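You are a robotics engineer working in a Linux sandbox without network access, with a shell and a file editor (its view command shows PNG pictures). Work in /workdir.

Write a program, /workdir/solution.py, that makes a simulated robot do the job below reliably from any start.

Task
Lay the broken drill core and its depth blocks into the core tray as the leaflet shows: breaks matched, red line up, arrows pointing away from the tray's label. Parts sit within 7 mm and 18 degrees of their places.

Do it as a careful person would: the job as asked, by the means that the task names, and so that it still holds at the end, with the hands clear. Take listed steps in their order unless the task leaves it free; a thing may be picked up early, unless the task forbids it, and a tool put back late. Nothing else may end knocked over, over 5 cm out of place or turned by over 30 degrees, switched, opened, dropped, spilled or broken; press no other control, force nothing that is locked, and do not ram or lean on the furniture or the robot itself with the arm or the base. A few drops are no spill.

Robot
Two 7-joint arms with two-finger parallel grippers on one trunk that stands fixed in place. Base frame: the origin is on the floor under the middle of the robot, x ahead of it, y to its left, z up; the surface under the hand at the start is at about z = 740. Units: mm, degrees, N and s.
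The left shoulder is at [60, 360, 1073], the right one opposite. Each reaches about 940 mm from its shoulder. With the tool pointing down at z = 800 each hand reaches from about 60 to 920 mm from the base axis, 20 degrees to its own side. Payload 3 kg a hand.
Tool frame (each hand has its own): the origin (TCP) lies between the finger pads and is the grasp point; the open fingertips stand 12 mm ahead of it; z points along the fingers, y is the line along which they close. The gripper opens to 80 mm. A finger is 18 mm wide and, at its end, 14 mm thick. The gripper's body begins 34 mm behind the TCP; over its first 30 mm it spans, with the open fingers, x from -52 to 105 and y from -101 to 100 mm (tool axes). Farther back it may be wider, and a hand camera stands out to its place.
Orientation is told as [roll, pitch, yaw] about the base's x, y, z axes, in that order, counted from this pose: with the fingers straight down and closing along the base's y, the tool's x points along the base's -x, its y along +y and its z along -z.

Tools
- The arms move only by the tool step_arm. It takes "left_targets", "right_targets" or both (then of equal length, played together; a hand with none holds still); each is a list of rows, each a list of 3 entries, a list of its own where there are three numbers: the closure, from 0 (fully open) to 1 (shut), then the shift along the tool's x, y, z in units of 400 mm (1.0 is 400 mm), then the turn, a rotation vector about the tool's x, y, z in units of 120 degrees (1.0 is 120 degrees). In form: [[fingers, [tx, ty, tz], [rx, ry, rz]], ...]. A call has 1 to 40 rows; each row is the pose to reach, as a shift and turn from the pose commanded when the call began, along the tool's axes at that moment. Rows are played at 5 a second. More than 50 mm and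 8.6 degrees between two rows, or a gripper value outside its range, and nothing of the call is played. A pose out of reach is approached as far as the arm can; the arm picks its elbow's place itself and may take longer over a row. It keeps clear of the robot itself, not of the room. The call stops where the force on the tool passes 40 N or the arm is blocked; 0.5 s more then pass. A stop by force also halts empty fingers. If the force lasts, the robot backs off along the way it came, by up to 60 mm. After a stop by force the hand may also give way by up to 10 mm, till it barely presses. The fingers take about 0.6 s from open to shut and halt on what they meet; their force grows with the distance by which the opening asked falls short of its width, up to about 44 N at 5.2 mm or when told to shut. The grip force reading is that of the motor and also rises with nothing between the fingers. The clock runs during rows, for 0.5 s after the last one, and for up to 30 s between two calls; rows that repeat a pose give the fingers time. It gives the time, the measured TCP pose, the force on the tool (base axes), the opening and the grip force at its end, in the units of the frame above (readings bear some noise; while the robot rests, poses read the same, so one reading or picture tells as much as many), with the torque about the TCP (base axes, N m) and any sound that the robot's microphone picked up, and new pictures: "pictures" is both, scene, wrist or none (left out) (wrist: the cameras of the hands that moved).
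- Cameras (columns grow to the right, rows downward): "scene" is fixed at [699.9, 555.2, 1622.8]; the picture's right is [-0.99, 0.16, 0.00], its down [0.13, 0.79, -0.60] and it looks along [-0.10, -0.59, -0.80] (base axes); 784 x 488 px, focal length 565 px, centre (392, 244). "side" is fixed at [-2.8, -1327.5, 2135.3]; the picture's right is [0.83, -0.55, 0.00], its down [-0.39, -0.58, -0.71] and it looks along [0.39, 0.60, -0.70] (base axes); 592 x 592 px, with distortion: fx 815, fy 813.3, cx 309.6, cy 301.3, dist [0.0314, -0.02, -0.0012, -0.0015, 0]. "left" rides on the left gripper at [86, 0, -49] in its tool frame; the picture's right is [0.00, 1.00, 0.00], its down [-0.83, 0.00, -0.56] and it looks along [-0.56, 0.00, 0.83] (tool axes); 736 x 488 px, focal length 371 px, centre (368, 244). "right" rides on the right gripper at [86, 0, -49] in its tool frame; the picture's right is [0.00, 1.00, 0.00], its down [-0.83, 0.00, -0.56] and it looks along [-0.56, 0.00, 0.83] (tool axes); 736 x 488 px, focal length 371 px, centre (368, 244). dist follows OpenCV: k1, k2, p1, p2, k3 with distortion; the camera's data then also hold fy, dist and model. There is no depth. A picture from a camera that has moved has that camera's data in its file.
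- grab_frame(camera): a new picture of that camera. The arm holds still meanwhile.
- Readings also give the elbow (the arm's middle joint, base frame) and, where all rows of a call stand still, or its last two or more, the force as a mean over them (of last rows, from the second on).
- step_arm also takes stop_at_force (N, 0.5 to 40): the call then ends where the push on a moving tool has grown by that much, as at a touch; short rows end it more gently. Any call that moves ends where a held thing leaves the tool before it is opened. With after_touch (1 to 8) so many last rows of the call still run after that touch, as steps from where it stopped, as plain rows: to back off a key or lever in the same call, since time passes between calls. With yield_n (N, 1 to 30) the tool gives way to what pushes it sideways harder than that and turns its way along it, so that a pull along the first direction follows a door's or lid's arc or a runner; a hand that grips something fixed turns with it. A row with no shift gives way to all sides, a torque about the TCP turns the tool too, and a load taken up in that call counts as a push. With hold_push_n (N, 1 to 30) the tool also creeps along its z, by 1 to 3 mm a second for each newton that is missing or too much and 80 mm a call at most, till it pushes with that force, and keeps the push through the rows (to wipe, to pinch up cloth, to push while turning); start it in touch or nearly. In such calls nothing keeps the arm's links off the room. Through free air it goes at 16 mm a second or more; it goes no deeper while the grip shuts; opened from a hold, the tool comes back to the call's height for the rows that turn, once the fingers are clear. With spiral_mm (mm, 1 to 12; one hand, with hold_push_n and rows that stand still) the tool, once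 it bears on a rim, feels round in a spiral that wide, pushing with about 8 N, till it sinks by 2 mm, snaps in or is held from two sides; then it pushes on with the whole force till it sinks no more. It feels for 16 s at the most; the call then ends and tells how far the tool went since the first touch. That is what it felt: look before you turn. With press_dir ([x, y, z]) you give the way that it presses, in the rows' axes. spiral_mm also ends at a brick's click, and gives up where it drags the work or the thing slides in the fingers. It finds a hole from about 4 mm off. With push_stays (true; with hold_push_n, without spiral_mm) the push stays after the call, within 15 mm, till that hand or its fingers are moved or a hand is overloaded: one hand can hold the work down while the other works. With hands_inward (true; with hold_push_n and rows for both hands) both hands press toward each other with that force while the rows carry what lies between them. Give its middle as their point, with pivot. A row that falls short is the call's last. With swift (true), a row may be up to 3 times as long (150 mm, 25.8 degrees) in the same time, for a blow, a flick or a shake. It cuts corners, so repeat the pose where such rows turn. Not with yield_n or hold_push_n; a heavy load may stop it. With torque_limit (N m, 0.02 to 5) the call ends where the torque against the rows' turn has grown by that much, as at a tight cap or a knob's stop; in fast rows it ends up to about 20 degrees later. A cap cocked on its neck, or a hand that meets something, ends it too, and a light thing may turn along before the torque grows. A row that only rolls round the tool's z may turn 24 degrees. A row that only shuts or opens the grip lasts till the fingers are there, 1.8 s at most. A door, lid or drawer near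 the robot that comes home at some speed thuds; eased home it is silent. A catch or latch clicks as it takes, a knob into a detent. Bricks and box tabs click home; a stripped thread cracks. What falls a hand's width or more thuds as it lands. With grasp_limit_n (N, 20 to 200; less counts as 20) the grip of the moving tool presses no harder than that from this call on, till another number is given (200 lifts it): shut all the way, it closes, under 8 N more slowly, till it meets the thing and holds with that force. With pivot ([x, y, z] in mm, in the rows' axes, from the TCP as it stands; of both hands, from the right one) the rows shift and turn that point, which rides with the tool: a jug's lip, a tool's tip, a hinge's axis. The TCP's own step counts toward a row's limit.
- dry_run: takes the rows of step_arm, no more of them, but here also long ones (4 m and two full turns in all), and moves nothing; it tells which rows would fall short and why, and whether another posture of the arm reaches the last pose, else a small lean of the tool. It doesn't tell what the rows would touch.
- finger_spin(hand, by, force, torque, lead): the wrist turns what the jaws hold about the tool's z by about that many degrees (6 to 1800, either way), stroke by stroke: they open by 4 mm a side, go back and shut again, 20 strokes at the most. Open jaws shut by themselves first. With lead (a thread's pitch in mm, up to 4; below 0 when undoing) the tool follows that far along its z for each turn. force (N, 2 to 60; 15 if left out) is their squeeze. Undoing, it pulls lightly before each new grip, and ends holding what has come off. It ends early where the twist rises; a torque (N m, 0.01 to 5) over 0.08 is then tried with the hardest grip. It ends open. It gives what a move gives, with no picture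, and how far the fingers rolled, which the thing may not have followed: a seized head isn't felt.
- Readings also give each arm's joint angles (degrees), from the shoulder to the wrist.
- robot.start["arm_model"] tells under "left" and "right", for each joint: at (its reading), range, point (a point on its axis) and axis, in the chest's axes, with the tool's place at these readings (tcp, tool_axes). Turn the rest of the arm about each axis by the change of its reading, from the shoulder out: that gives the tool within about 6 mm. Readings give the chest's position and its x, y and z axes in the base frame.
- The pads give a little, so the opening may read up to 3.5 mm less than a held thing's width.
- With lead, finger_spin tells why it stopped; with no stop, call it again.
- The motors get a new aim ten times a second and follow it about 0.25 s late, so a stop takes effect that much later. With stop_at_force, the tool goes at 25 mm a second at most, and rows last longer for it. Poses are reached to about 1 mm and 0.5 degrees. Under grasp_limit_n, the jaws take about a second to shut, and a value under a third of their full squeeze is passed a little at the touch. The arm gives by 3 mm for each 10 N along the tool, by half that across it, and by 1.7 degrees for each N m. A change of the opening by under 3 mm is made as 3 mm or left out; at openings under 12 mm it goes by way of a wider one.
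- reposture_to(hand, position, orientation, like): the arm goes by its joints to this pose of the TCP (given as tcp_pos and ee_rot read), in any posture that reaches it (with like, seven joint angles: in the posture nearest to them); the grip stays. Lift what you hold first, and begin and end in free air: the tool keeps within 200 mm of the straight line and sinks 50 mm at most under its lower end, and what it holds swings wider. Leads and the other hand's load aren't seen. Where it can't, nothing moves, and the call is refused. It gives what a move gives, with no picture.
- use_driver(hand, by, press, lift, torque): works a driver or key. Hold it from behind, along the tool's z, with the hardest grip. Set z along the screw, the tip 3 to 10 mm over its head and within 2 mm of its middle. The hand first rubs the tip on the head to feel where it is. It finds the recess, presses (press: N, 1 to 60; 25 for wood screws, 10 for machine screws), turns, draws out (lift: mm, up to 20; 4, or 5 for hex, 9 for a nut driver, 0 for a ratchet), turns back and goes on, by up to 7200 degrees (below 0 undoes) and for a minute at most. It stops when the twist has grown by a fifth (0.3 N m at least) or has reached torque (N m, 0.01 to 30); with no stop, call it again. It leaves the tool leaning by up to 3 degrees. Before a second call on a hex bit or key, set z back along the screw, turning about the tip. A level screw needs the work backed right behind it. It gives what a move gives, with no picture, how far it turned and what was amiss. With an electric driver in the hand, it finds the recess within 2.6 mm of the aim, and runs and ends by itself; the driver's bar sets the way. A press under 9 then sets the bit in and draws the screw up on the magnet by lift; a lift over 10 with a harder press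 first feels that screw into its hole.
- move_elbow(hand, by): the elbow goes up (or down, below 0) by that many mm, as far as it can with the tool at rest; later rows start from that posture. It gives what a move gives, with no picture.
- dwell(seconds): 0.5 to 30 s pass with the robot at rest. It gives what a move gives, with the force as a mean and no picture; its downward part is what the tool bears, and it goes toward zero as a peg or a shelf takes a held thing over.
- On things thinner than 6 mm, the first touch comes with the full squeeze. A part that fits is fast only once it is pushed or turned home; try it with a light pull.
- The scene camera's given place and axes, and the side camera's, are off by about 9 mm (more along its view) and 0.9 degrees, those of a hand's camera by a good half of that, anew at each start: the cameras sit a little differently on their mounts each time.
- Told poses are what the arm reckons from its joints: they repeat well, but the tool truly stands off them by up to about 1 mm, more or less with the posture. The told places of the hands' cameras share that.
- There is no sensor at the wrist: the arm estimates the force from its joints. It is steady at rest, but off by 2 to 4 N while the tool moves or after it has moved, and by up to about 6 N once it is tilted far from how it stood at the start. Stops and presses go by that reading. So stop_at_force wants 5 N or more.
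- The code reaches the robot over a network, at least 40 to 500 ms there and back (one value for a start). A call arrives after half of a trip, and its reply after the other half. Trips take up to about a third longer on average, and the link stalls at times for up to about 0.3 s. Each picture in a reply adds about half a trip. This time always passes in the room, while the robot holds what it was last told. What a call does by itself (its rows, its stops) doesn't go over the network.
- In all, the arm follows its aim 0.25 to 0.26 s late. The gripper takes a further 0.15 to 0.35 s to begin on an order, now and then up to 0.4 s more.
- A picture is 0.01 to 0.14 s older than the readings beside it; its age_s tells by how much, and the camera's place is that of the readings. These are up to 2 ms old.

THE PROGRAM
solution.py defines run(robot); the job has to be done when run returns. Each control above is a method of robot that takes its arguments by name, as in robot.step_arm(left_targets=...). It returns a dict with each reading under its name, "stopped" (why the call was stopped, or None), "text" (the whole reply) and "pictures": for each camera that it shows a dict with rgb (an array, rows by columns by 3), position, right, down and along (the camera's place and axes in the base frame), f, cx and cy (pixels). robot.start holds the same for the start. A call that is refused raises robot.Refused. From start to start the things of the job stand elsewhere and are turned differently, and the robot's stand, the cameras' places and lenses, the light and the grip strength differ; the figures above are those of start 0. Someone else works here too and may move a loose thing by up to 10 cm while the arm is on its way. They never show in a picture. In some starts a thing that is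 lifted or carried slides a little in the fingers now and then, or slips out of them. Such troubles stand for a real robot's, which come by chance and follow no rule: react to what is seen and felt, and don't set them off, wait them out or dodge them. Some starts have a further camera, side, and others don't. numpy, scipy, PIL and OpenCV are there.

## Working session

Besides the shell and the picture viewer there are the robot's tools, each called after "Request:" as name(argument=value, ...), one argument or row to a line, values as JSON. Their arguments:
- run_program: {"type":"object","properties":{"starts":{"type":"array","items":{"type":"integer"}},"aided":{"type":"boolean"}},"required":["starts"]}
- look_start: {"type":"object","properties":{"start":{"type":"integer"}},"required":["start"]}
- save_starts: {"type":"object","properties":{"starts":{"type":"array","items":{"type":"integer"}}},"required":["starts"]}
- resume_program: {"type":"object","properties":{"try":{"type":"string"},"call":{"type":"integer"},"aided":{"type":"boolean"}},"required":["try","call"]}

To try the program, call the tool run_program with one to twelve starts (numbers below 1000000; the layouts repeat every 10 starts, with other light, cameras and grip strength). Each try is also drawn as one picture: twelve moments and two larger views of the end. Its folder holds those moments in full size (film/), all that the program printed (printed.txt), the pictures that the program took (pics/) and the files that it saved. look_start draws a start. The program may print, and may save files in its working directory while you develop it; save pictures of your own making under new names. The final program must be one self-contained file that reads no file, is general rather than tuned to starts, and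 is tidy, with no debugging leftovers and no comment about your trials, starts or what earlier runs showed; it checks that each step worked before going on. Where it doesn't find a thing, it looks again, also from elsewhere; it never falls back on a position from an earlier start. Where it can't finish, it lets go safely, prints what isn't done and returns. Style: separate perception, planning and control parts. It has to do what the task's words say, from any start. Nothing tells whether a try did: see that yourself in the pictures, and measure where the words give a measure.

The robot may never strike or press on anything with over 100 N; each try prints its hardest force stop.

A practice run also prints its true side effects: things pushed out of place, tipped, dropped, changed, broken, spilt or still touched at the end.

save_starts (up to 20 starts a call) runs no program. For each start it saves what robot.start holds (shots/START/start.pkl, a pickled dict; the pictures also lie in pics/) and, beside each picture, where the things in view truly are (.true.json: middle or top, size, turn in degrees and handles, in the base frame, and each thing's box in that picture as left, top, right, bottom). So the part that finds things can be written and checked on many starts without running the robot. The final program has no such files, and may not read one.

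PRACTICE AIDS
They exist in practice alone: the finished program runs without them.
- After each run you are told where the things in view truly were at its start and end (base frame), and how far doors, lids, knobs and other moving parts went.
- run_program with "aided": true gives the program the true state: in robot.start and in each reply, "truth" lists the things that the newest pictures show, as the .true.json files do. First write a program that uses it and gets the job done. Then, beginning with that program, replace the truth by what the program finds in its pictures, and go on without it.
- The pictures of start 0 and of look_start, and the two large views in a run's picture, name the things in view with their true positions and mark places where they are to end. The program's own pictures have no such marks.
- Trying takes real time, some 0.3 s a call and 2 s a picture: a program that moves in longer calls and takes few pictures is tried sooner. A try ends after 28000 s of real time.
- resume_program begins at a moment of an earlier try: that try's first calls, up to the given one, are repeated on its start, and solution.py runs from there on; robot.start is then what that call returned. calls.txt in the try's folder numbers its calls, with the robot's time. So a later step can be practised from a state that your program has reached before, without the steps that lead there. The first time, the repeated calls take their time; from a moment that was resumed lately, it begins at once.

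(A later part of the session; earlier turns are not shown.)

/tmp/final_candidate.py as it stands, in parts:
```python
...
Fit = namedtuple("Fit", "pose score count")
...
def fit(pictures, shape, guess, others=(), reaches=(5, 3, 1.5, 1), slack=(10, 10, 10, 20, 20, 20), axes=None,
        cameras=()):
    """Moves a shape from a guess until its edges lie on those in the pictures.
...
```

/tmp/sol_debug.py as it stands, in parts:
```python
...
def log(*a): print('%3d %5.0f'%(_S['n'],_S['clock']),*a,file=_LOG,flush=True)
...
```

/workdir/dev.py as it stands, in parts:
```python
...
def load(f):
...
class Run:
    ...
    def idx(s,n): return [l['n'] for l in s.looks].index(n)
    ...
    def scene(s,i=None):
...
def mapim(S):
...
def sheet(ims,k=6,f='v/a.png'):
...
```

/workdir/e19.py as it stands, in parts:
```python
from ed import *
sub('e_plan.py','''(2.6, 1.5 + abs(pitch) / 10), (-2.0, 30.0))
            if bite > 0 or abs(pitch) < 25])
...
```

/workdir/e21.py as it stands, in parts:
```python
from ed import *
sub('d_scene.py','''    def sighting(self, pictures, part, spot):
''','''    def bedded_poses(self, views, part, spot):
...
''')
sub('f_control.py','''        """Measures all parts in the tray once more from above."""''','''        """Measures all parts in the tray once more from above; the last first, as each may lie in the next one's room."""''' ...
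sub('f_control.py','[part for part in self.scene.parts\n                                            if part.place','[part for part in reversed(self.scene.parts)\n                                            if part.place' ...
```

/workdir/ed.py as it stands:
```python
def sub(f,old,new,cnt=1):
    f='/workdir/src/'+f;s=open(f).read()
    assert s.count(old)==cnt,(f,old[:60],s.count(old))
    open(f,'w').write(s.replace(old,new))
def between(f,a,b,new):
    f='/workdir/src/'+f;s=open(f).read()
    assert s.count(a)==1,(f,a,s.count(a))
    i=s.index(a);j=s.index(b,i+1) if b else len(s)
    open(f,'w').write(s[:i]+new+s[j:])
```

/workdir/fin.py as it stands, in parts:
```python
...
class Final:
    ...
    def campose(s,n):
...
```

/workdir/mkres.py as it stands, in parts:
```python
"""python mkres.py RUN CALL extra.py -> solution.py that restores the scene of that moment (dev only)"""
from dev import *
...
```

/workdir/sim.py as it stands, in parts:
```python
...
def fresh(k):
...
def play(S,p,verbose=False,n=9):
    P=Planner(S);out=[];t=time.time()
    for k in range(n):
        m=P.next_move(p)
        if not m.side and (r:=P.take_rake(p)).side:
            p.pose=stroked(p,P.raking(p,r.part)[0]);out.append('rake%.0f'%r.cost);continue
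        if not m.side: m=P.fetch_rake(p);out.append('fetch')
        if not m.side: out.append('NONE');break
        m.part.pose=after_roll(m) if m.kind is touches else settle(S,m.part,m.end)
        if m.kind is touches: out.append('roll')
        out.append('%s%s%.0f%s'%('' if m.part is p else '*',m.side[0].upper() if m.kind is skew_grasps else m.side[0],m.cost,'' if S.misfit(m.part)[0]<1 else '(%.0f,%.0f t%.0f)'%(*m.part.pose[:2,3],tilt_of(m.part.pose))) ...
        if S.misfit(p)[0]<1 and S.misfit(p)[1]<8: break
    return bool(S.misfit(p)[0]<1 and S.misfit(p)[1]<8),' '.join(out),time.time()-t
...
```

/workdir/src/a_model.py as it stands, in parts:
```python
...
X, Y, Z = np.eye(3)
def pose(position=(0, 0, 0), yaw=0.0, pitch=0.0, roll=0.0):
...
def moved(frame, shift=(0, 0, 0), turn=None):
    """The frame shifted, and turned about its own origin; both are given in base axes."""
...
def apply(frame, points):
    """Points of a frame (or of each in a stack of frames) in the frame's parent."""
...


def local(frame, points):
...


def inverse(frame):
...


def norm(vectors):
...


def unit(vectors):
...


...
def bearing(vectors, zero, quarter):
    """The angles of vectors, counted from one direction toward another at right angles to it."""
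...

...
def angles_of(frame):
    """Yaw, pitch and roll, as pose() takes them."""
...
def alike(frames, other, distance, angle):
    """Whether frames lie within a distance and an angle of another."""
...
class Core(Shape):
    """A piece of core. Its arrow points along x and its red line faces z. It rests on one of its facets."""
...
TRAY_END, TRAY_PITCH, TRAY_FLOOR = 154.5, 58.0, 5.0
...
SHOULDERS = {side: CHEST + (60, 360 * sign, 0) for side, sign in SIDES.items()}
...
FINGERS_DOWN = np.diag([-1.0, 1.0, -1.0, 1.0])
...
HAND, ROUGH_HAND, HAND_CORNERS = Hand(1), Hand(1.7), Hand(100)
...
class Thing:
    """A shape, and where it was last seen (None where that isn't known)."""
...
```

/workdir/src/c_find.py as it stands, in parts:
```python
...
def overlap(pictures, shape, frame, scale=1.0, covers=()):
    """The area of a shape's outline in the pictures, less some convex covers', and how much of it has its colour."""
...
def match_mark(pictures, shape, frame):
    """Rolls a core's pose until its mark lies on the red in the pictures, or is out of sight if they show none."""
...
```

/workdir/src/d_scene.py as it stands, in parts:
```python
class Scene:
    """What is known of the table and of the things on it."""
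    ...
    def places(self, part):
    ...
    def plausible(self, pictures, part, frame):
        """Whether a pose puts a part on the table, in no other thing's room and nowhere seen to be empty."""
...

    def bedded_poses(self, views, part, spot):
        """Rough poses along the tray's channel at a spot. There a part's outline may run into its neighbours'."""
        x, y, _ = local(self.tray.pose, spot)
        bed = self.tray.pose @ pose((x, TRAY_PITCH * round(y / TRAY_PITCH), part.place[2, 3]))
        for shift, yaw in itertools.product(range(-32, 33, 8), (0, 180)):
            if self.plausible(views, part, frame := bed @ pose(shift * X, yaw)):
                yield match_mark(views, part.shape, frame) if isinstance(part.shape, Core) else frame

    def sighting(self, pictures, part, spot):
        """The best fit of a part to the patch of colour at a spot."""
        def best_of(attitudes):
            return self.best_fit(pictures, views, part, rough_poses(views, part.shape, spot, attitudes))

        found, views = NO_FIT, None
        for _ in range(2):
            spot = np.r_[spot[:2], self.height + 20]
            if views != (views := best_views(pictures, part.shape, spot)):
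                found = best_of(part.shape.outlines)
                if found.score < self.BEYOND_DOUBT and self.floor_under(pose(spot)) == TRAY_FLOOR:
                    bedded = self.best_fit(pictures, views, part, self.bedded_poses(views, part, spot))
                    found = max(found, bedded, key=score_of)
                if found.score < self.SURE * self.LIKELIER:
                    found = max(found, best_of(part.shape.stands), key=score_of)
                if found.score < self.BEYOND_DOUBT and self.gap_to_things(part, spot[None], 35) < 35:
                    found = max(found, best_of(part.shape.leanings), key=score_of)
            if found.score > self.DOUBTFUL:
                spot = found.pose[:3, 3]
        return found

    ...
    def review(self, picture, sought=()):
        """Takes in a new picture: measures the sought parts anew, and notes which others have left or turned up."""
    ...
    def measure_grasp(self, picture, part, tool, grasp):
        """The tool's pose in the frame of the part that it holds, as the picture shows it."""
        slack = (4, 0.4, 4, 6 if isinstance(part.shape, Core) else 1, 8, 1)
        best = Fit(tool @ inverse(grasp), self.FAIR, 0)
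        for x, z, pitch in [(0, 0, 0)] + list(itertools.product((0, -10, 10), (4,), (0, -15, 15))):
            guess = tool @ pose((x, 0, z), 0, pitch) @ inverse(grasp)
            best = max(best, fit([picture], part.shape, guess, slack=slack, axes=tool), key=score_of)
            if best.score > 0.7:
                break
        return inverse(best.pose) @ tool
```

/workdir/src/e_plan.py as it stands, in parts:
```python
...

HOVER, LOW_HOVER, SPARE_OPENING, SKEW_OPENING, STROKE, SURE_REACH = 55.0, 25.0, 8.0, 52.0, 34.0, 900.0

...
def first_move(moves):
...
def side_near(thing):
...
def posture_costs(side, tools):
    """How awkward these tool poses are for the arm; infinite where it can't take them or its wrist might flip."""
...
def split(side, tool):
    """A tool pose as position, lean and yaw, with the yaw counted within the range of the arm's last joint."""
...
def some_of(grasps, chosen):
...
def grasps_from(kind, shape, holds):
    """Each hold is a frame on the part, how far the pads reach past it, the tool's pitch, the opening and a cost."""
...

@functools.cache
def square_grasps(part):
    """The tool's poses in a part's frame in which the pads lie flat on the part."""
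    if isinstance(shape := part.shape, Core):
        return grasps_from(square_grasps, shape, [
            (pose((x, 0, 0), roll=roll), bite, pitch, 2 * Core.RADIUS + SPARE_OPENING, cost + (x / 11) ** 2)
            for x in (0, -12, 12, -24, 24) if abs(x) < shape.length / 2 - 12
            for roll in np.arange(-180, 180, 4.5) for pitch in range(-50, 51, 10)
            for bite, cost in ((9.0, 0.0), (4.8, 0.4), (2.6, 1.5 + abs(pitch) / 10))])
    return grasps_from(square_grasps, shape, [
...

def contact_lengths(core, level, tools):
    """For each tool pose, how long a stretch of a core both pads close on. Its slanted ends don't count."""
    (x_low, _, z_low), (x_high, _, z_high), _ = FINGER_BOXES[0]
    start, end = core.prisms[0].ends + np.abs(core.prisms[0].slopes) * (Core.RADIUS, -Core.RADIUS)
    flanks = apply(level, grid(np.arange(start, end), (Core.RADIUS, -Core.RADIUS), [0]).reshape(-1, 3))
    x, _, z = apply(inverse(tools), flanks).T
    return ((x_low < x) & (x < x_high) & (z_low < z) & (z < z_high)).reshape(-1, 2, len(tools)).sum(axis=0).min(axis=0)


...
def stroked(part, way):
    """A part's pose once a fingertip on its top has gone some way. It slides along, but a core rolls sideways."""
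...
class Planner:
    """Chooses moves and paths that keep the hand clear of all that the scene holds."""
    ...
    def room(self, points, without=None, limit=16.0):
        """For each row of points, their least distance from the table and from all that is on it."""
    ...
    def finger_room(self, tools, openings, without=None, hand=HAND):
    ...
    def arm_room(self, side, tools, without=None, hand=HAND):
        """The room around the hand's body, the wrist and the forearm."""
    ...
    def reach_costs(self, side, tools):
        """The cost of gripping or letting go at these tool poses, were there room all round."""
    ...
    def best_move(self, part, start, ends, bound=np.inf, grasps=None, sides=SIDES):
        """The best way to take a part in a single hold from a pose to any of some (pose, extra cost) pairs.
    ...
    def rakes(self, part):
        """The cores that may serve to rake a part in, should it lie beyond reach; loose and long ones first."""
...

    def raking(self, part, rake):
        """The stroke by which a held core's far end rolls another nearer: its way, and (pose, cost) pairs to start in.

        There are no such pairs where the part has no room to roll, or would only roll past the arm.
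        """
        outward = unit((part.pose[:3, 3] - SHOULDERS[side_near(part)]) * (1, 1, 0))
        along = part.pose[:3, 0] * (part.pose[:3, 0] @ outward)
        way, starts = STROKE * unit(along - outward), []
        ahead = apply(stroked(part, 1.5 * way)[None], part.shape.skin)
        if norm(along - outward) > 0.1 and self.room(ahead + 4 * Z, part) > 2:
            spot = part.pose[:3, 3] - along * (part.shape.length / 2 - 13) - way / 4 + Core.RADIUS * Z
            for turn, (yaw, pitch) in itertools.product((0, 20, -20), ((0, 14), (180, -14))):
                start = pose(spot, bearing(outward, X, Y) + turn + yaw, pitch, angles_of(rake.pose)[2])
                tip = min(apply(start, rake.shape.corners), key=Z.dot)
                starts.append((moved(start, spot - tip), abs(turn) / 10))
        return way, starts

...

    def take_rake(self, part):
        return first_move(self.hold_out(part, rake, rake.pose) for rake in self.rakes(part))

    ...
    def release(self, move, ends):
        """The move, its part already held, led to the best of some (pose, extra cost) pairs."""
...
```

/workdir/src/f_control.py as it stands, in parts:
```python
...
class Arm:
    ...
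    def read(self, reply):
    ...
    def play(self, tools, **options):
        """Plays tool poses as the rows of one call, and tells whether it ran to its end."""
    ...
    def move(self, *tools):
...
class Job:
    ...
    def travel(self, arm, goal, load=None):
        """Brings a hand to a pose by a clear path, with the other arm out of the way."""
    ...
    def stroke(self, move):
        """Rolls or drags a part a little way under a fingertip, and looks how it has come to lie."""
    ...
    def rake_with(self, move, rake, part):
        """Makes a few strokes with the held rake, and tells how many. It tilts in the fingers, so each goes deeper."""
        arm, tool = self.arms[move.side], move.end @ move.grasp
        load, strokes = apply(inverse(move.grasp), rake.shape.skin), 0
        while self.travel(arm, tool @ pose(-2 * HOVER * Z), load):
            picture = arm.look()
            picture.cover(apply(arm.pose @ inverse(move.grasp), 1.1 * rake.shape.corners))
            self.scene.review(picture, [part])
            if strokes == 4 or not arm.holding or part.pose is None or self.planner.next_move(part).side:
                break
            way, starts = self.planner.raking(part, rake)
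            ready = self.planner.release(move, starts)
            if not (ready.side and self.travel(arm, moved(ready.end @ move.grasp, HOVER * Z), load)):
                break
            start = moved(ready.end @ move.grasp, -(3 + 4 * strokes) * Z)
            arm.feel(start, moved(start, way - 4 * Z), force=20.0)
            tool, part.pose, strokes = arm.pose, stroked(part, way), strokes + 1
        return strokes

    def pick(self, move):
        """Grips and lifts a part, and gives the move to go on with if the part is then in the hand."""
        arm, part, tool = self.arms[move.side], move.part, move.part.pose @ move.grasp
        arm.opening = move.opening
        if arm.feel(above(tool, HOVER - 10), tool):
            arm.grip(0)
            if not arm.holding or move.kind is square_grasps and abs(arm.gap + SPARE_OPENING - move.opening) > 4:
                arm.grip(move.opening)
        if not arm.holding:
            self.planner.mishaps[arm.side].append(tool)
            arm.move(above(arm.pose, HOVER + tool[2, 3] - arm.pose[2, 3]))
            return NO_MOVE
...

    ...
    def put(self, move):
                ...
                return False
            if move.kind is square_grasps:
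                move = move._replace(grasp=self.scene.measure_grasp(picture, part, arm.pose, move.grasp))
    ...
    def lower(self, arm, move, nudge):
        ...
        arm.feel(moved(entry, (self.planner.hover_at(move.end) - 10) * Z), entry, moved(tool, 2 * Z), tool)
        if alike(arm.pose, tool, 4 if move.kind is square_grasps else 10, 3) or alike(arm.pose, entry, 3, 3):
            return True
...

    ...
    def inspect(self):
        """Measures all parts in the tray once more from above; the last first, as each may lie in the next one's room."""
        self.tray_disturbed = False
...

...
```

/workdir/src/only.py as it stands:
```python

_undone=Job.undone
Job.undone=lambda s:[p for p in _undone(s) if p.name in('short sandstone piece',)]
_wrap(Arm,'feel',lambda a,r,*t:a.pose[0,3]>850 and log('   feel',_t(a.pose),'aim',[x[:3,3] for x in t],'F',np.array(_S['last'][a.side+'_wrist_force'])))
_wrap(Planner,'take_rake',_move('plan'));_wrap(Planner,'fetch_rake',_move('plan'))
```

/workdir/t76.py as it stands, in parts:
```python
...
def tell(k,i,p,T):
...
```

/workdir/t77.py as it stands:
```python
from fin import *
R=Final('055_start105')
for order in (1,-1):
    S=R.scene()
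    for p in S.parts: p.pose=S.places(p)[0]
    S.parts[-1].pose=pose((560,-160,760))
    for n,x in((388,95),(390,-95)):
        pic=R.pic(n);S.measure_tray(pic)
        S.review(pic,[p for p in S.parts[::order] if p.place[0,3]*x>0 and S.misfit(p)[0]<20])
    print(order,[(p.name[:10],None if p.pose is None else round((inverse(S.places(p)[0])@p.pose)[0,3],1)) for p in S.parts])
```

```bash
cd /workdir && cat > e22.py <<'EOF'
from ed import *
between('d_scene.py','    def bedded_poses','    def sighting','''    def bedded_poses(self, views, part, spot):
        """Rough poses along the tray's channel at a spot. There a part's outline may run into its neighbours'."""
        y = TRAY_PITCH * round(local(self.tray.pose, spot)[1] / TRAY_PITCH)
        for x, yaw in itertools.product(range(-144, 145, 8), (0, 180)):
            frame = self.tray.pose @ pose((x, y, part.place[2, 3]), yaw)
            if overlap(views, part.shape, frame) @ [-0.5, 1] > 0 and self.plausible(views, part, frame):
                yield match_mark(views, part.shape, frame) if isinstance(part.shape, Core) else frame

''')
sub('f_control.py','''Measures all parts in the tray once more from above; the last first, as each may lie in the next one's room.''','''Measures the parts in the tray anew; the last first, as each may have slid into the next one's room.''')
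EOF
python e22.py; awk 'length>120' src/[a-z]_*.py; python t77.py | sed 's/np.float64//g' | tail -1;  (python t79.py 033_start76 033_start77 033_start78 028_start72 > o1.txt & python t79.py 033_start80 033_start89 028_start74 028_start75 > o2.txt; wait); cat o1.txt o2.txt
cat > t81.py <<'EOF'
# review with and without bedded poses on all stored looks
from dev import *
bp=Scene.bedded_poses
for name in sys.argv[1:]:
    R=Run(name);meas={};tt=[0,0]
    for l in open(R.dir+'/log.txt'):
        m=re.match(r'\s*(\d+)\s+\d+\s+measure (.*?(?:piece|block))',l)
        if m: meas.setdefault(int(m[1]),[]).append(m[2])
    for i in range(23,len(R.looks)):
        pic=R.pic(i);res=[];n=R.looks[i]['n'];used=[]
        for k,f in enumerate((lambda *a:used.append(1) or bp(*a),lambda *a:[])):
            if k and not used: break
            Scene.bedded_poses=f;S=R.scene(i);t=time.time()
            S.review(pic,[p for p in S.parts[::2*k-1] if p.name in meas.get(n,[]) and p.pose is not None]);res.append(S);tt[k]+=(time.time()-t)*bool(used)
        for a,b in zip(res[0].parts,res[-1].parts):
            if (a.pose is None)!=(b.pose is None) or a.pose is not None and not alike(a.pose,b.pose,1.5,3):
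                d=lambda p:None if p.pose is None else '%s%s'%((T:=inverse(S.places(p)[0])@p.pose)[:3,3].round(1),angles_of(T).round())
                print(name,n,a.name,'new',d(a),'old',d(b),flush=True)
    print(name,'time new %.0f old %.0f'%tuple(tt),flush=True)
EOF
(timeout 450 python t81.py 033_start76 033_start77 033_start78 028_start72 025_start66 025_start68 > o1.txt & timeout 450 python t81.py 033_start80 033_start89 028_start74 028_start75 025_start67 025_start69 > o2.txt; wait); cat o1.txt o2.txt
```

```text
-1 [('yellow dep', (-2.4)), ('short late', (-1.6)), ('long later', (-1.0)), ('short sand', (-2.9)), ('long sands', (0.6)), ('green dept', (-0.6)), ('long marl ', (-0.1)), ('short marl', (0.5)), ('long limes', (-0.6)), ('short lime', (-0.6)), ('red depth ', (9.1)), ('short basa', (23.4)), ('long basal', (24.8)), ('short gran', (19.8)), ('long grani', (18.4)), ('white dept', (-241.2))]
033_start76 []
033_start77 []
033_start78 []
028_start72 []
0 64 62s
033_start80 []
033_start89 []
028_start74 ['long sandsto WRONG[-1. -1.  4.]']
028_start75 []
1 64 63s
033_start76 time new 1 old 0
033_start77 time new 0 old 0
033_start78 time new 3 old 2
028_start72 time new 2 old 1
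025_start66 time new 3 old 2
025_start68 time new 0 old 0
033_start80 time new 0 old 0
033_start89 time new 0 old 0
028_start74 time new 2 old 1
028_start75 time new 0 old 0
025_start67 time new 0 old 0
025_start69 time new 2 old 2
```

```bash
cd /workdir && cat > solution.py <<'EOF'
def run(robot):
    print([l for l in robot.start["text"].split("\n") if l.startswith(("right_tcp","right_fin","right_gr"))])
EOF
grep -h "hold \[" runs/0{2[3-8],33}_*/log.txt | sed 's/[][]/ /g' | awk '{d=sqrt($4*$4+$6*$6); b=(d<3)?"<3":(d<6)?"3-6":(d<10)?"6-10":(d<15)?"10-15":">15"; c[b]++} END{for(k in c) print k,c[k]}'
```

```text
3-6 18
<3 552
6-10 1
```

Request:
resume_program(
  try="055_start105",
  call=350,
)

```text
start 105: the program ran to its end; ended at 772 s after 0 calls; force stops 0; side effects: cr block3 is still touched; picture: runs/057_start105/film.png
truly, at the start (base frame, mm): yellow depth block middle [566.0, -201.0, 760.0], turned -7.0 degrees; short laterite piece middle [581.0, -748.0, 758.0], turned -174.0 degrees; long laterite piece middle [895.0, 81.0, 758.0], turned 19.0 degrees; short sandstone piece middle [557.0, -74.0, 758.0], turned 178.0 degrees; long sandstone piece middle [700.0, -619.0, 766.0], turned -90.0 degrees; green depth block middle [570.0, -151.0, 760.0], turned 103.0 degrees; long marl piece middle [632.0, 121.0, 766.0], turned -90.0 degrees; short marl piece middle [892.0, -640.0, 758.0], turned 95.0 degrees; long limestone piece middle [632.0, -626.0, 766.0], turned 90.0 degrees; short limestone piece middle [900.0, 192.0, 758.0], turned 58.0 degrees; red depth block middle [562.0, -656.0, 760.0], turned -104.0 degrees; short basalt piece middle [700.0, -497.0, 766.0], turned -90.0 degrees; long basalt piece middle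 [570.0, 162.0, 758.0], turned 65.0 degrees; short granite piece middle [652.0, 250.0, 758.0], turned 33.0 degrees; long granite piece middle [555.0, -531.0, 758.0], turned 121.0 degrees; white depth block middle [559.0, 79.0, 760.0], turned -66.0 degrees
truly, at the end (base frame, mm): yellow depth block middle [773.0, -116.0, 765.0], turned -91.0 degrees; short laterite piece middle [773.0, -159.0, 763.0], turned -90.0 degrees; long laterite piece middle [773.0, -227.0, 763.0], turned -90.0 degrees; short sandstone piece middle [774.0, -297.0, 763.0], turned -90.0 degrees; long sandstone piece middle [774.0, -364.0, 763.0], turned -90.0 degrees; green depth block middle [715.0, -116.0, 765.0], turned 90.0 degrees; long marl piece middle [715.0, -175.0, 763.0], turned -90.0 degrees; short marl piece middle [715.0, -241.0, 763.0], turned -90.0 degrees; long limestone piece middle [715.0, -312.0, 763.0], turned -90.0 degrees; short limestone piece middle [714.0, -379.0, 763.0], turned -90.0 degrees; red depth block middle [657.0, -118.0, 765.0], turned -89.0 degrees; short basalt piece middle [657.0, -157.0, 763.0], turned -89.0 degrees; long basalt piece middle [657.0, -222.0, 763.0], turned -90.0 degrees; short granite piece middle [657.0, -281.0, 763.0], turned -90.0 degrees; long granite piece middle [657.0, -350.0, 763.0], turned -89.0 degrees; white depth block middle [557.0, 80.0, 760.0], turned -65.0 degrees
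['right_tcp_pos: [558.1, 78.9, 790.2]', 'right_finger_gap: 35.5', 'right_grasp_force: 29.0']
```

```bash
cd /workdir && cat > e23.py <<'EOF'
from ed import *
sub('e_plan.py','= 55.0, 25.0, 8.0,','= 55.0, 31.0, 8.0,')
sub('d_scene.py','''        for x, z, pitch in [(0, 0, 0)] + list(itertools.product((0, -10, 10), (4,), (0, -15, 15))):
''','''        for z, x, pitch in [(0, 0, 0), *itertools.product((4, 13, 22), (0, -10, 10), (0, -15, 15))]:
''')
EOF
python e23.py; cat > t82.py <<'EOF'
# measure_grasp old against new on stored looks (prior = the pose at the following release)
from fin import *
def old(picture,part,tool,grasp):
    slack=(4,.4,4,6 if isinstance(part.shape,Core) else 1,8,1);best=Fit(tool@inverse(grasp),.35,0);first=None
    for x,z,pitch in [(0,0,0)]+list(itertools.product((0,-10,10),(4,),(0,-15,15))):
        f=fit([picture],part.shape,tool@pose((x,0,z),0,pitch)@inverse(grasp),slack=slack,axes=tool);first=first or f;best=max(best,f,key=score_of)
        if best.score>.7: break
    return inverse(best.pose)@tool,first.score
sc=[]
for name in sys.argv[1:]:
    R=Run(name);kind=None
    for l in open(R.dir+'/log.txt'):
        if ' plan ' in l: kind='GOAL' in l
        if ' hold [' in l and kind:
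            i=R.idx(int(l.split()[0]));S=R.scene(i);p=[p for p in S.parts if p.held][0];tool=R.looks[i]['tool'];pic=R.pic(i)
            g=inverse(moved(S.places(p)[0],55*Z))@tool
            a,s=old(pic,p,tool,g);sc.append(s);b=S.measure_grasp(pic,p,tool,g) if s<=.7 else a
            if s<=.7: print(name,l.split()[0],p.name,'%.2f'%s,(g@inverse(a))[:3,3].round(1),(g@inverse(b))[:3,3].round(1))
print(len(sc),np.percentile(sc,[0,2,10,50]))
EOF
(python t82.py 033_start76 033_start77 033_start78 028_start72 025_start66 025_start68 024_start60 024_start61 024_start62 > o1.txt & python t82.py 033_start80 033_start89 028_start74 028_start75 025_start67 025_start69 024_start63 024_start64 024_start65 > o2.txt; wait); cat o1.txt o2.txt
cat > t83.py <<'EOF'
from fin import *
R=Final('055_start105');S=R.scene();p=S.parts[-1]
for n in (353,358,363,368):
    tool=R.campose(n)@inverse(R.mount['right']);g=pose(6*Z)@FINGERS_DOWN
    b=S.measure_grasp(R.pic(n,35.5),p,tool,g);print(n,(g@inverse(b))[:3,3],angles_of(g@inverse(b)))
EOF
python t83.py
```

```text
033_start77 176 short marl piece 0.00 [-0. -0. -0.] [-0. -0. -0.]
028_start72 84 short laterite piece 0.64 [ 0.6 -0.7 -0.6] [ 0.6 -0.7 -0.6]
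028_start72 314 short basalt piece 0.61 [ 0.   0.8 -4.1] [ 0.   0.8 -4.1]
149 [0.   0.71 0.79 0.89]
033_start89 406 white depth block 0.65 [-3.5 -0.1 -4.4] [-3.5 -0.1 -4.4]
028_start74 153 long sandstone piece 0.57 [-1.5 -0.7  4. ] [-1.5 -0.7  4. ]
025_start67 172 long limestone piece 0.66 [-0.8  0.5 -0.5] [-0.8  0.5 -0.5]
025_start67 289 white depth block 0.62 [-0.9  0.3 -0.6] [-0.9  0.3 -0.6]
146 [0.57 0.66 0.78 0.88]
353 [12.83 -0.01 -3.09] [  0.19 -24.12  -0.24]
358 [13.16 -0.01 -2.43] [ -0.02 -24.08   0.03]
363 [13.61  0.01 -1.87] [  0.26 -23.57  -0.33]
368 [13.87  0.   -1.53] [  0.25 -23.55  -0.33]
```

```bash
cd /workdir && cat > t84.py <<'EOF'
from t76 import *
def case(k,i,T):
    S=fresh(k);p=S.parts[i]
    for q in S.parts[:i]: q.pose=S.places(q)[0]
    p.pose=T;return S,p
FAILS=pickle.load(open('v/fails1.pkl','rb'))+pickle.load(open('v/fails2.pkl','rb'))
if __name__=='__main__':
    pickle.dump(FAILS,open('v/failsA.pkl','wb'))
    ims=[]
    for j,(k,i,T) in enumerate(FAILS):
        S,p=case(k,i,T);ok,s,dt=play(S,p,n=24);im=mapim(S)
        px=lambda P:((P[...,1::-1]-[-1000,380])/2).astype(np.int32)
        cv2.polylines(im,[cv2.convexHull(px(apply(T,p.shape.corners)))],True,(255,255,0))
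        cv2.fillConvexPoly(im,cv2.convexHull(px(apply(p.pose,p.shape.corners))),(255,0,0))
        cv2.line(im,tuple(px(p.pose[:3,3]).tolist()),tuple(px(SHOULDERS[side_near(p)]).tolist()),(0,255,0))
        im=np.pad(im,((100,100),(100,100),(0,0)));c=px(p.pose[:3,3])+100
        ims.append(lab(im[c[1]-120:c[1]+80,c[0]-100:c[0]+100],str(j)));print(j,tell(k,i,p,p.pose),ok)
    sheet(ims)
EOF
python t84.py
```

```text
0 0  7 short marl p [ 847. -758.] [-46. 109.] d937 off19 False
1 0  3 short sandst [908. 282.] [ 47. -71.] d908 off52 False
2 0  7 short marl p [ 981. -601.] [-42. 162.] d1003 off28 False
3 1  2 long laterit [959. 182.] [163.   0.] d969 off6 False
4 3  1 short lateri [ 950. -572.] [ 169. -109.] d968 off2 False
5 3  1 short lateri [ 978. -416.] [-168.   18.] d972 off16 False
6 5  2 long laterit [967.  67.] [ 53. 126.] d1003 off70 False
7 5  2 long laterit [973.  56.] [ 27. 162.] d1013 off46 False
8 5  9 short limest [965. 271.] [ 8. 55.] d962 off14 False
9 7  7 short marl p [ 943. -592.] [ -35. -144.] d966 off21 False
10 0  3 short sandst [892. 285.] [  66. -125.] d893 off71 False
11 0  7 short marl p [ 943. -685.] [-19.  90.] d992 off1 False
12 3 13 short granit [998. 184.] [-54. 106.] d1005 off43 False
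13 3  1 short lateri [ 971. -555.] [164. -55.] d983 off4 False
14 4  8 long limesto [ 943. -353.] [  1. -73.] d937 off1 False
15 5  9 short limest [962. 274.] [19.  1.] d959 off24 False
16 5  9 short limest [949. 269.] [22.  1.] d948 off28 False
17 5  7 short marl p [ 843. -699.] [  72. -179.] d909 off84 False
```

View /workdir/v/a.png

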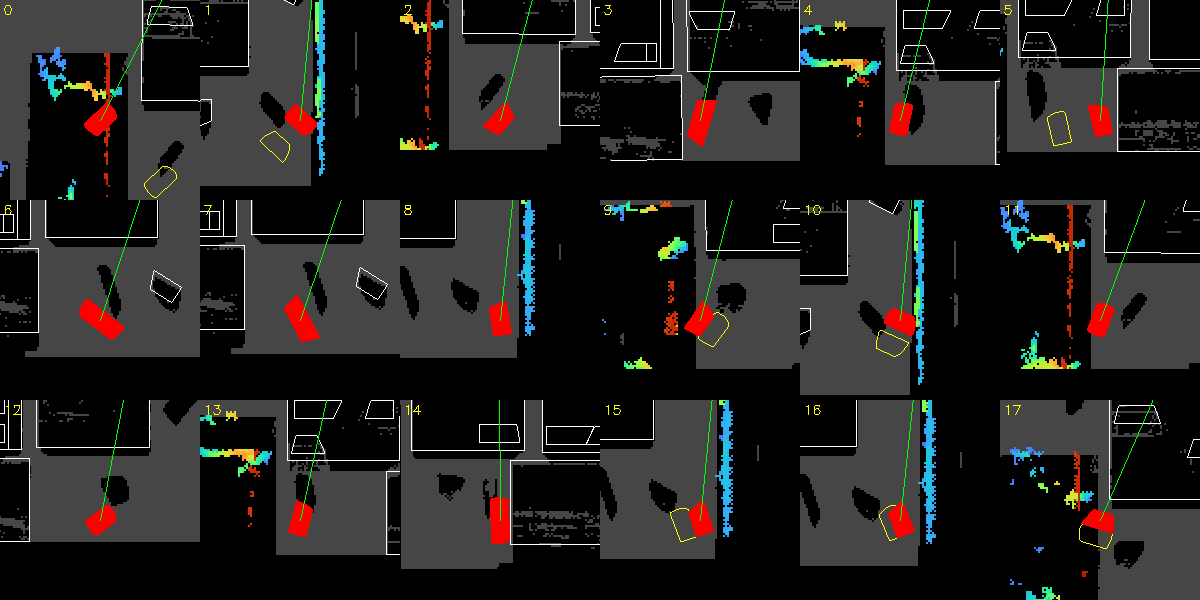

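```bash
cd /workdir && cat > t85.py <<'EOF'
from t84 import *
from fin import Final
def nips(part,least=6):
    core,level=part.shape,pose(roll=-angles_of(part.pose)[2])
    g=grasps_from(nips,core,[(level@pose(sign*(core.length/2+x)*X,skew,0,lean),bite,sign*pitch,2*Core.RADIUS+SPARE_OPENING+abs(skew)/2,abs(lean)/10+abs(skew)/5)
        for sign in(1,-1) for x in range(-12,7,2) for skew in (0,-10,10) for lean in(0,-8,8,-16,16) for bite in (6,9,12) for pitch in range(20,56,5)])
    c=contact_lengths(core,level,g.tools)
    return some_of(g._replace(costs=g.costs+60/c.clip(1)),c>=least)
def tug(S,p,least):
    P=Planner(S);inward=unit((SHOULDERS[side_near(p)]-p.pose[:3,3])*(1,1,0))
    g=nips(p,least);m=P.best_move(p,p.pose,[(moved(p.pose,STROKE*inward),0.)],grasps=g)
    return '%.0f'%m.cost+('' if m.side else ' (reach %.0f)'%(g.costs+P.reach_costs(side_near(p),p.pose@g.tools)).min())
for j,(k,i,T) in enumerate(FAILS+[(7,7,pose((953,-567,758.5),-37,0,70)),(7,7,pose((953,-567,758.5),143,0,-70)),(7,7,pose((946,-579,758.5),-37,0,110))]):
    S,p=case(k,i,T);print(j,tell(k,i,p,T),tug(S,p,6),tug(S,p,3))
EOF
python t85.py; grep -h "FOUND" runs/041_start33/log.txt runs/019_start33/log.txt | head -3
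```

```text
0 0  7 short marl p [ 969. -640.] [-46. -72.] d1002 off29 inf (reach inf) inf (reach inf)
1 0  3 short sandst [958. 236.] [ 47. 145.] d959 off55 inf (reach inf) inf (reach inf)
2 0  7 short marl p [ 981. -601.] [-42. 162.] d1003 off28 inf (reach inf) inf (reach inf)
3 1  2 long laterit [959. 182.] [163.   0.] d969 off6 21 21
4 3  1 short lateri [ 950. -572.] [ 169. -109.] d968 off2 inf (reach inf) inf (reach 27)
5 3  1 short lateri [ 996. -499.] [-168.  107.] d997 off21 inf (reach inf) inf (reach inf)
6 5  2 long laterit [967.  67.] [ 53. 126.] d1003 off70 inf (reach inf) inf (reach inf)
7 5  2 long laterit [973.  56.] [ 27. 162.] d1013 off46 inf (reach inf) inf (reach inf)
8 5  9 short limest [965. 271.] [ 8. 55.] d962 off14 inf (reach 17) inf (reach 17)
9 7  7 short marl p [ 963. -564.] [-35. 107.] d978 off23 inf (reach inf) inf (reach inf)
10 0  3 short sandst [938. 264.] [66. 37.] d938 off72 inf (reach inf) inf (reach inf)
11 0  7 short marl p [ 943. -685.] [-19.  90.] d992 off1 inf (reach inf) inf (reach inf)
12 3 13 short granit [998. 184.] [-54. 106.] d1005 off43 inf (reach inf) inf (reach inf)
13 3  1 short lateri [ 971. -555.] [164. -55.] d983 off4 inf (reach inf) inf (reach inf)
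14 4  8 long limesto [ 943. -353.] [  1. -73.] d937 off1 inf (reach 4) inf (reach 4)
15 5  9 short limest [973. 242.] [ 19. 109.] d973 off26 inf (reach inf) inf (reach inf)
16 5  9 short limest [956. 253.] [22. 55.] d956 off29 inf (reach 17) inf (reach 17)
17 5  7 short marl p [ 875. -709.] [ 72. -71.] d941 off84 inf (reach inf) inf (reach inf)
18 7  7 short marl p [ 953. -567.] [-37.  70.] d969 off24 inf (reach inf) inf (reach inf)
19 7  7 short marl p [ 953. -567.] [143. -70.] d969 off24 inf (reach inf) inf (reach inf)
20 7  7 short marl p [ 946. -579.] [-37. 110.] d965 off23 inf (reach inf) inf (reach inf)
 63   412    FOUND short marl piece [ 818.  -539.4  765.7][-89.9   0.   -0.2] 
 56   123    FOUND short sandstone piece [636.8 -11.3 759.6][-107.1   -0.     0.5] ERR [1.3 2.9 1.6] -0
 56   123    FOUND white depth block [594.5 -96.6 761.6][133.4  -0.   -0. ] ERR [1.5 3.4 1.5] -1
```

```bash
cd /workdir && cp -r src src_bak10 && cat > e24.py <<'EOF'
from ed import *
between('e_plan.py','    def raking(self, part, rake):','    def take_rake','''    def rakings(self, part, rake):
        """The strokes by which a held core's far end brings another nearer: each a way, and (pose, cost) pairs to start in.

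        It either rolls the part by its top, or drags it lengthwise by its far rim. The straighter way comes first.
        """
        def starts(spot, heading, slope):
            for turn, (yaw, pitch) in itertools.product((0, 20, -20), ((0, slope), (180, -slope))):
                start = pose(spot, bearing(heading, X, Y) + turn + yaw, pitch, angles_of(rake.pose)[2])
                yield moved(start, spot - min(apply(start, rake.shape.corners), key=Z.dot)), abs(turn) / 10

        top, half = part.pose[:3, 3] + Core.RADIUS * Z, part.shape.length / 2
        outward = unit((top - SHOULDERS[side_near(part)]) * (1, 1, 0))
        along = part.pose[:3, 0] * (part.pose[:3, 0] @ outward)
        rim = max(apply(part.pose, part.shape.corners), key=(Z + 0.1 * unit(along)).dot)
        strokes = [(along - outward, starts(top - along * (half - 13) + STROKE / 4 * unit(outward - along), outward, 14)),
                   (-along, starts(rim + 9 * unit(along) - 4 * Z, along, 24))]
        for gain, options in sorted(strokes, key=lambda stroke: -norm(stroke[0])):
            ahead = apply(stroked(part, 1.5 * STROKE * unit(gain))[None], part.shape.skin)
            if norm(gain) > 0.1 and self.room(ahead + 4 * Z, part) > 2:
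                yield STROKE * unit(gain), list(options)

    def hold_out(self, part, rake, frame):
        """The move that takes a rake up from a pose and holds it out to a part."""
        return first_move(self.best_move(rake, frame, starts, sides=[side_near(part)])
                          for _, starts in self.rakings(part, rake))

    def next_raking(self, move, rake, part):
        """The way of the next stroke with the held rake and the tool's pose at its start; None for both if none is left."""
        for way, starts in self.rakings(part, rake):
            if (ready := self.release(move, starts)).cost < 60:
                return way, ready.end @ move.grasp
        return None, None

''')
sub('f_control.py','''            way, starts = self.planner.raking(part, rake)
            ready = self.planner.release(move, starts)
            if not (ready.side and self.travel(arm, moved(ready.end @ move.grasp, HOVER * Z), load)):
                break
            start = moved(ready.end @ move.grasp, -(3 + 4 * strokes) * Z)
''','''            way, start = self.planner.next_raking(move, rake, part)
            if way is None or not self.travel(arm, moved(start, HOVER * Z), load):
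                break
            start = moved(start, -(3 + 4 * strokes) * Z)
''')
EOF
python e24.py
python - <<'EOF'
s=open('/workdir/sim.py').read()
s=s.replace("p.pose=stroked(p,P.raking(p,r.part)[0]);out.append('rake%.0f'%r.cost);continue",
"""keep,r.part.pose=r.part.pose,None;w=P.next_raking(r,Thing(r.part.shape,keep),p)[0];r.part.pose=keep
            if w is None: out.append('NOWAY');break
            out.append(('hook' if abs(w@p.pose[:3,0])>9 else 'rake')+'%.0f'%r.cost);p.pose=stroked(p,w);continue""")
open('/workdir/sim.py','w').write(s)
s=open('/workdir/t84.py').read().replace("FAILS=pickle.load(open('v/fails1.pkl','rb'))+pickle.load(open('v/fails2.pkl','rb'))","FAILS=pickle.load(open('v/failsA.pkl','rb'))")
open('/workdir/t84.py','w').write(s)
EOF
cat > t86.py <<'EOF'
from t84 import *
for j,(k,i,T) in list(enumerate(FAILS+[(7,7,pose((953,-567,758.5),-37,0,70))]))[int(sys.argv[1])::2]:
    S,p=case(k,i,T);print(j,tell(k,i,p,T),*play(S,p,n=24)[:2],flush=True)
EOF
(python t86.py 0 > o1.txt & python t86.py 1 > o2.txt; wait); cat o1.txt o2.txt | sort -n | cut -c1-170
```

```text
0 0  7 short marl p [ 969. -640.] [-46. -72.] d1002 off29 False rake21 rake19 rake15 rake14 rake12 rake14 rake14 rake18 rake18 rake13 fetch NONE
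1 0  3 short sandst [958. 236.] [ 47. 145.] d959 off55 True fetch *r3(540,-12 t0) rake12 rake12 rake14 rake12 fetch *r3(552,-348 t0) hook17 l72(540,-12 t54) l29(540,-12 t
2 0  7 short marl p [ 981. -601.] [-42. 162.] d1003 off28 False fetch NONE
3 1  2 long laterit [959. 182.] [163.   0.] d969 off6 False *l11(604,-168 t0) fetch NONE
4 3  1 short lateri [ 950. -572.] [ 169. -109.] d968 off2 False fetch NONE
5 3  1 short lateri [ 996. -499.] [-168.  107.] d997 off21 False rake17 rake16 rake16 rake15 rake12 fetch NONE
6 5  2 long laterit [967.  67.] [ 53. 126.] d1003 off70 False fetch NONE
7 5  2 long laterit [973.  56.] [ 27. 162.] d1013 off46 False fetch NONE
8 5  9 short limest [965. 271.] [ 8. 55.] d962 off14 False fetch NONE
9 7  7 short marl p [ 963. -564.] [-35. 107.] d978 off23 False rake14 rake15 fetch NONE
10 0  3 short sandst [938. 264.] [66. 37.] d938 off72 False fetch *r3(540,-12 t0) rake20 rake18 rake12 fetch NONE
11 0  7 short marl p [ 943. -685.] [-19.  90.] d992 off1 False fetch NONE
12 3 13 short granit [998. 184.] [-54. 106.] d1005 off43 False fetch NONE
13 3  1 short lateri [ 971. -555.] [164. -55.] d983 off4 False fetch NONE
14 4  8 long limesto [ 943. -353.] [  1. -73.] d937 off1 False fetch NONE
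15 5  9 short limest [973. 242.] [ 19. 109.] d973 off26 False rake10 rake8 fetch NONE
16 5  9 short limest [956. 253.] [22. 55.] d956 off29 True rake5 fetch *r13(552,-272 t18) hook17 L23(540,-12 t0) r0
17 5  7 short marl p [ 875. -709.] [ 72. -71.] d941 off84 True rake17 rake13 fetch *r5(552,-272 t0) hook14 r141(540,-12 t144) r108(540,-12 t108) r78(540,-12 t72) l42(540,
18 7  7 short marl p [ 953. -567.] [-37.  70.] d969 off24 False rake12 fetch NONE
```

```bash
cd /workdir && cat > t87.py <<'EOF'
from t84 import *
S=fresh(7)
for idx in (4,6,8,14):
  r=S.parts[idx];out=[]
  for x in (24,r.shape.length/2-10,r.shape.length/2-4):
    row=[]
    for th in (8,14,18,24):
        best=0
        for sg in (1,-1):
            g=grasps_from(None,r.shape,[(pose((-sg*x,0,0)),b,-sg*50,44,0) for b in (9,4.8)])
            for d in range(900,1010,2):
                spot=SHOULDERS['right']*(1,1,0)+(d,0,773)
                st=pose(spot,0 if sg>0 else 180,sg*th);st=moved(st,spot-min(apply(st,r.shape.corners),key=Z.dot))
                if posture_costs('right',st@g.tools).min()<60: best=max(best,d)
        row.append(best)
    out.append(row)
  print(r.name,out)
for j,(k,i,T) in enumerate(FAILS+[(7,7,pose((953,-567,758.5),-37,0,70))]):
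    p=S.parts[i];p.pose=T;sh=SHOULDERS[side_near(p)];o=unit((T[:3,3]-sh)*(1,1,0));al=unit(T[:3,0]*(T[:3,0]@o))
    rim=max(apply(T,p.shape.corners),key=(Z+.1*al).dot);print(j,'%.0f'%norm((rim-sh)[:2]),end='; ')
EOF
python t87.py
```

```text
long sandstone piece [[958, 952, 944, 928], [968, 960, 952, 936], [974, 966, 958, 942]]
long marl piece [[958, 950, 942, 926], [966, 958, 950, 934], [972, 964, 956, 940]]
long limestone piece [[956, 948, 940, 924], [962, 954, 946, 930], [968, 960, 952, 936]]
long granite piece [[954, 944, 936, 922], [958, 950, 942, 926], [964, 956, 948, 932]]
0 971; 1 925; 2 977; 3 958; 4 944; 5 973; 6 965; 7 991; 8 936; 9 954; 10 892; 11 972; 12 971; 13 960; 14 929; 15 946; 16 926; 17 888; 18 945; 
```

```bash
cd /workdir && cat > e25.py <<'EOF'
from ed import *
sub('e_plan.py','''def contact_lengths(''','''@functools.cache
def end_grasps(part):
    """The square grasps by which a core, held at its very end, sticks far out ahead of the hand."""
    return grasps_from(end_grasps, part.shape, [
        (pose(sign * (part.shape.length / 2 - inset) * X, roll=roll), 9.0, sign * pitch, 2 * Core.RADIUS + SPARE_OPENING, 20 / inset)
        for sign in (1, -1) for inset in (5, 12, 20) for roll in np.arange(-180, 180, 4.5) for pitch in (30, 40, 50)])


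def contact_lengths(''')
sub('e_plan.py','self.best_move(rake, frame, starts, sides=[side_near(part)])','self.best_move(rake, frame, starts, np.inf, end_grasps(rake), [side_near(part)])')
sub('e_plan.py','starts(rim + 9 * unit(along) - 4 * Z, along, 24)','starts(rim + 8 * unit(along) - 2 * Z, along, 17)')
sub('f_control.py','move.kind is square_grasps and abs','move.kind is not skew_grasps and abs')
sub('f_control.py','if move.kind is square_grasps:','if move.kind is not skew_grasps:')
sub('f_control.py','4 if move.kind is square_grasps else 10','10 if move.kind is skew_grasps else 4')
EOF
python e25.py; (python t86.py 0 > o1.txt & python t86.py 1 > o2.txt; wait); cat o1.txt o2.txt | sort -n | cut -c1-150
cat > mkresf.py <<'EOF'
"""python mkresf.py RUN NLAID extra.py: like mkres.py for a final-build run, with the first NLAID parts at their places"""
from fin import *
F=Final(sys.argv[1]);S=F.scene();n=int(sys.argv[2])
for p in S.parts[:n]: p.pose=S.places(p)[0]
snap=dict(tray=S.tray.pose,racks=[r.pose for r in S.racks],parts=[p.pose for p in S.parts],held=[False]*16)
class Run:
    def __init__(s,name):
        s.looks=[dict(scene=snap)];s.d=dict(survey=dict(snap,bare=S.bare,obst=S.clutter.data,leaflet=(S.leaflet.shape.prisms[0].ends,S.leaflet.pose)),cams={k:c.__dict__ for k,c in F.cams.items()})
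    def idx(s,n): return 0
exec(open('mkres.py').read().replace('from dev import *',''))
EOF
sed -i "s/in('short sandstone piece',)/in('short marl piece',)/" src/only.py; python mkresf.py 055_start107 7 src/only.py
```

```text
0 0  7 short marl p [ 969. -640.] [-46. -72.] d1002 off29 False fetch *r3(552,-348 t0) rake11 rake8 rake6 rake6 rake7 rake7 rake7 rake8 rake7 rake6 ra
1 0  3 short sandst [958. 236.] [ 47. 145.] d959 off55 True fetch *r3(552,-348 t0) rake17 fetch *r3(540,-12 t0) rake15 fetch *r3(552,-348 t0) hook14 l
2 0  7 short marl p [ 981. -601.] [-42. 162.] d1003 off28 False fetch NONE
3 1  2 long laterit [959. 182.] [163.   0.] d969 off6 False *l11(604,-168 t0) fetch NONE
4 3  1 short lateri [ 950. -572.] [ 169. -109.] d968 off2 True fetch *r4(580,180 t0) hook17 *r3(592,48 t0) roll r20(920,-549 t55) r77(584,-228 t54) ro
5 3  1 short lateri [ 996. -499.] [-168.  107.] d997 off21 False rake9 rake9 rake7 rake11 rake9 fetch NONE
6 5  2 long laterit [967.  67.] [ 53. 126.] d1003 off70 True fetch *r4(552,-272 t0) rake11 rake8 rake5 *l9(540,0 t0) roll l57(913,109 t90) roll l88(89
7 5  2 long laterit [973.  56.] [ 27. 162.] d1013 off46 True fetch *r4(552,-272 t0) rake10 rake8 rake6 rake5 *l9(540,0 t0) roll l26(912,100 t54) roll 
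8 5  9 short limest [965. 271.] [ 8. 55.] d962 off14 True fetch *r2(552,-272 t0) hook13 roll l58(898,261 t55) roll l19(900,244 t109) l89(540,-12 t72) 
9 7  7 short marl p [ 963. -564.] [-35. 107.] d978 off23 False fetch *r4(568,-200 t0) rake6 rake7 fetch NONE
10 0  3 short sandst [938. 264.] [66. 37.] d938 off72 False fetch NONE
11 0  7 short marl p [ 943. -685.] [-19.  90.] d992 off1 False fetch NONE
12 3 13 short granit [998. 184.] [-54. 106.] d1005 off43 True fetch *r3(588,-232 t0) rake14 rake10 rake8 rake6 rake5 roll l23(916,123 t71) l57(592,188
13 3  1 short lateri [ 971. -555.] [164. -55.] d983 off4 False fetch NONE
14 4  8 long limesto [ 943. -353.] [  1. -73.] d937 off1 False fetch NONE
15 5  9 short limest [973. 242.] [ 19. 109.] d973 off26 True fetch *r2(552,-272 t0) rake5 hook14 roll l21(903,236 t55) l34(540,-12 t18) r1
16 5  9 short limest [956. 253.] [22. 55.] d956 off29 True fetch *r2(552,-272 t0) hook11 l55(540,-12 t36) r8
17 5  7 short marl p [ 875. -709.] [ 72. -71.] d941 off84 True fetch *r4(552,-272 t0) fetch *r2(552,-272 t0) rake15 rake9 fetch *r3(552,-272 t0) hook1
18 7  7 short marl p [ 953. -567.] [-37.  70.] d969 off24 False fetch *r4(568,-200 t0) rake7 fetch NONE
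2178 solution.py
```

```bash
cd /workdir && cat > t88.py <<'EOF'
from t84 import *
from fin import Final
def dbg(S,p):
    P=Planner(S);side=side_near(p)
    for r in P.rakes(p):
        if r.shape.length<70: continue
        g=end_grasps(r)
        for way,starts in P.rakings(p,r):
            if abs(way@p.pose[:3,0])<9: continue
            tools=np.concatenate([s@g.tools for s,_ in starts]);c=P.reach_costs(side,tools);ok=c<np.inf
            print(' ',r.name,'reach',ok.sum(),'%.0f'%c.min(),ok.any() and ('finger %.0f'%P.finger_room(tools[ok],44.,r).max(),'arm %.0f'%P.arm_room(side,tools[ok],r).max(),'body %.0f'%P.room(apply(tools[ok],HAND.body),r).max()))
for j,(k,i,T) in list(enumerate(FAILS+[(7,7,pose((953,-567,758.5),-37,0,70))])):
    if j in(3,9,10,14,18): S,p=case(k,i,T);print(j,tell(k,i,p,T));dbg(S,p)
F=Final('055_start107');S=F.scene()
for p in S.parts[:7]: p.pose=S.places(p)[0]
p=S.parts[7];S.review(F.pic(156),[p]);print(p.pose[:3,3],angles_of(p.pose));dbg(S,p);cv2.imwrite('v/a.png',mapim(S)[...,::-1]);print(play(S,p,n=24))
EOF
python t88.py
```

```text
3 1  2 long laterit [959. 182.] [163.   0.] d969 off6
  long sandstone piece reach 0 inf False
  long marl piece reach 0 inf False
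  long limestone piece reach 0 inf False
  long granite piece reach 0 inf False
  long basalt piece reach 0 inf False
9 7  7 short marl p [ 963. -564.] [-35. 107.] d978 off23
  long limestone piece reach 0 inf False
  long granite piece reach 0 inf False
  long basalt piece reach 0 inf False
  long sandstone piece reach 2 5 ('finger 16', 'arm 12', 'body 12')
  long marl piece reach 0 inf False
  long laterite piece reach 0 inf False
10 0  3 short sandst [938. 264.] [66. 37.] d938 off72
  long sandstone piece reach 134 1 ('finger 16', 'arm 9', 'body 9')
  long marl piece reach 142 1 ('finger 16', 'arm 14', 'body 14')
  long limestone piece reach 126 1 ('finger 16', 'arm 3', 'body 3')
  long granite piece reach 112 1 ('finger 16', 'arm 2', 'body 2')
  long basalt piece reach 112 1 ('finger 16', 'arm 2', 'body 2')
  long laterite piece reach 126 1 ('finger 16', 'arm 7', 'body 7')
14 4  8 long limesto [ 943. -353.] [  1. -73.] d937 off1
  long granite piece reach 164 2 ('finger -4', 'arm -19', 'body -19')
  long basalt piece reach 174 2 ('finger -1', 'arm -17', 'body -17')
  long sandstone piece reach 348 2 ('finger 9', 'arm -9', 'body -9')
  long marl piece reach 313 2 ('finger 3', 'arm -9', 'body -9')
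  long laterite piece reach 286 2 ('finger 6', 'arm -13', 'body -13')
18 7  7 short marl p [ 953. -567.] [-37.  70.] d969 off24
  long limestone piece reach 44 4 ('finger 16', 'arm 15', 'body 15')
  long granite piece reach 2 6 ('finger 16', 'arm 9', 'body 9')
  long basalt piece reach 2 6 ('finger 16', 'arm 10', 'body 10')
  long sandstone piece reach 98 2 ('finger 16', 'arm 16', 'body 16')
  long marl piece reach 68 3 ('finger 16', 'arm 16', 'body 16')
  long laterite piece reach 58 3 ('finger 16', 'arm 14', 'body 14')Traceback (most recent call last):
  File "/workdir/t88.py", line 16, in <module>
    p=S.parts[7];S.review(F.pic(156),[p]);print(p.pose[:3,3],angles_of(p.pose));dbg(S,p);cv2.imwrite('v/a.png',mapim(S)[...,::-1]);print(play(S,p,n=24))
                 ~~~~~~~~^^^^^^^^^^^^^^^^
  File "/workdir/src/d_scene.py", line 250, in review
    self.measure(picture, part)
    ~~~~~~~~~~~~^^^^^^^^^^^^^^^
  File "/workdir/src/d_scene.py", line 230, in measure
    found = max(self.weighed(views, part, self.fit_lying(views, part, part.pose)),
                                          ~~~~~~~~~~~~~~^^^^^^^^^^^^^^^^^^^^^^^^
  File "/workdir/src/d_scene.py", line 148, in fit_lying
    rest, rolls = part.shape.rests_near(frame)[0], isinstance(part.shape, Core)
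                  ~~~~~~~~~~~~~~~~~~~~~^^^^^^^
  File "/workdir/src/a_model.py", line 188, in rests_near
    turns = np.degrees(np.arccos(np.clip([rest[2, :3] @ frame[2, :3] for rest in self.rests], -1, 1)))
                                                        ~~~~~^^^^^^^
TypeError: 'NoneType' object is not subscriptable
```

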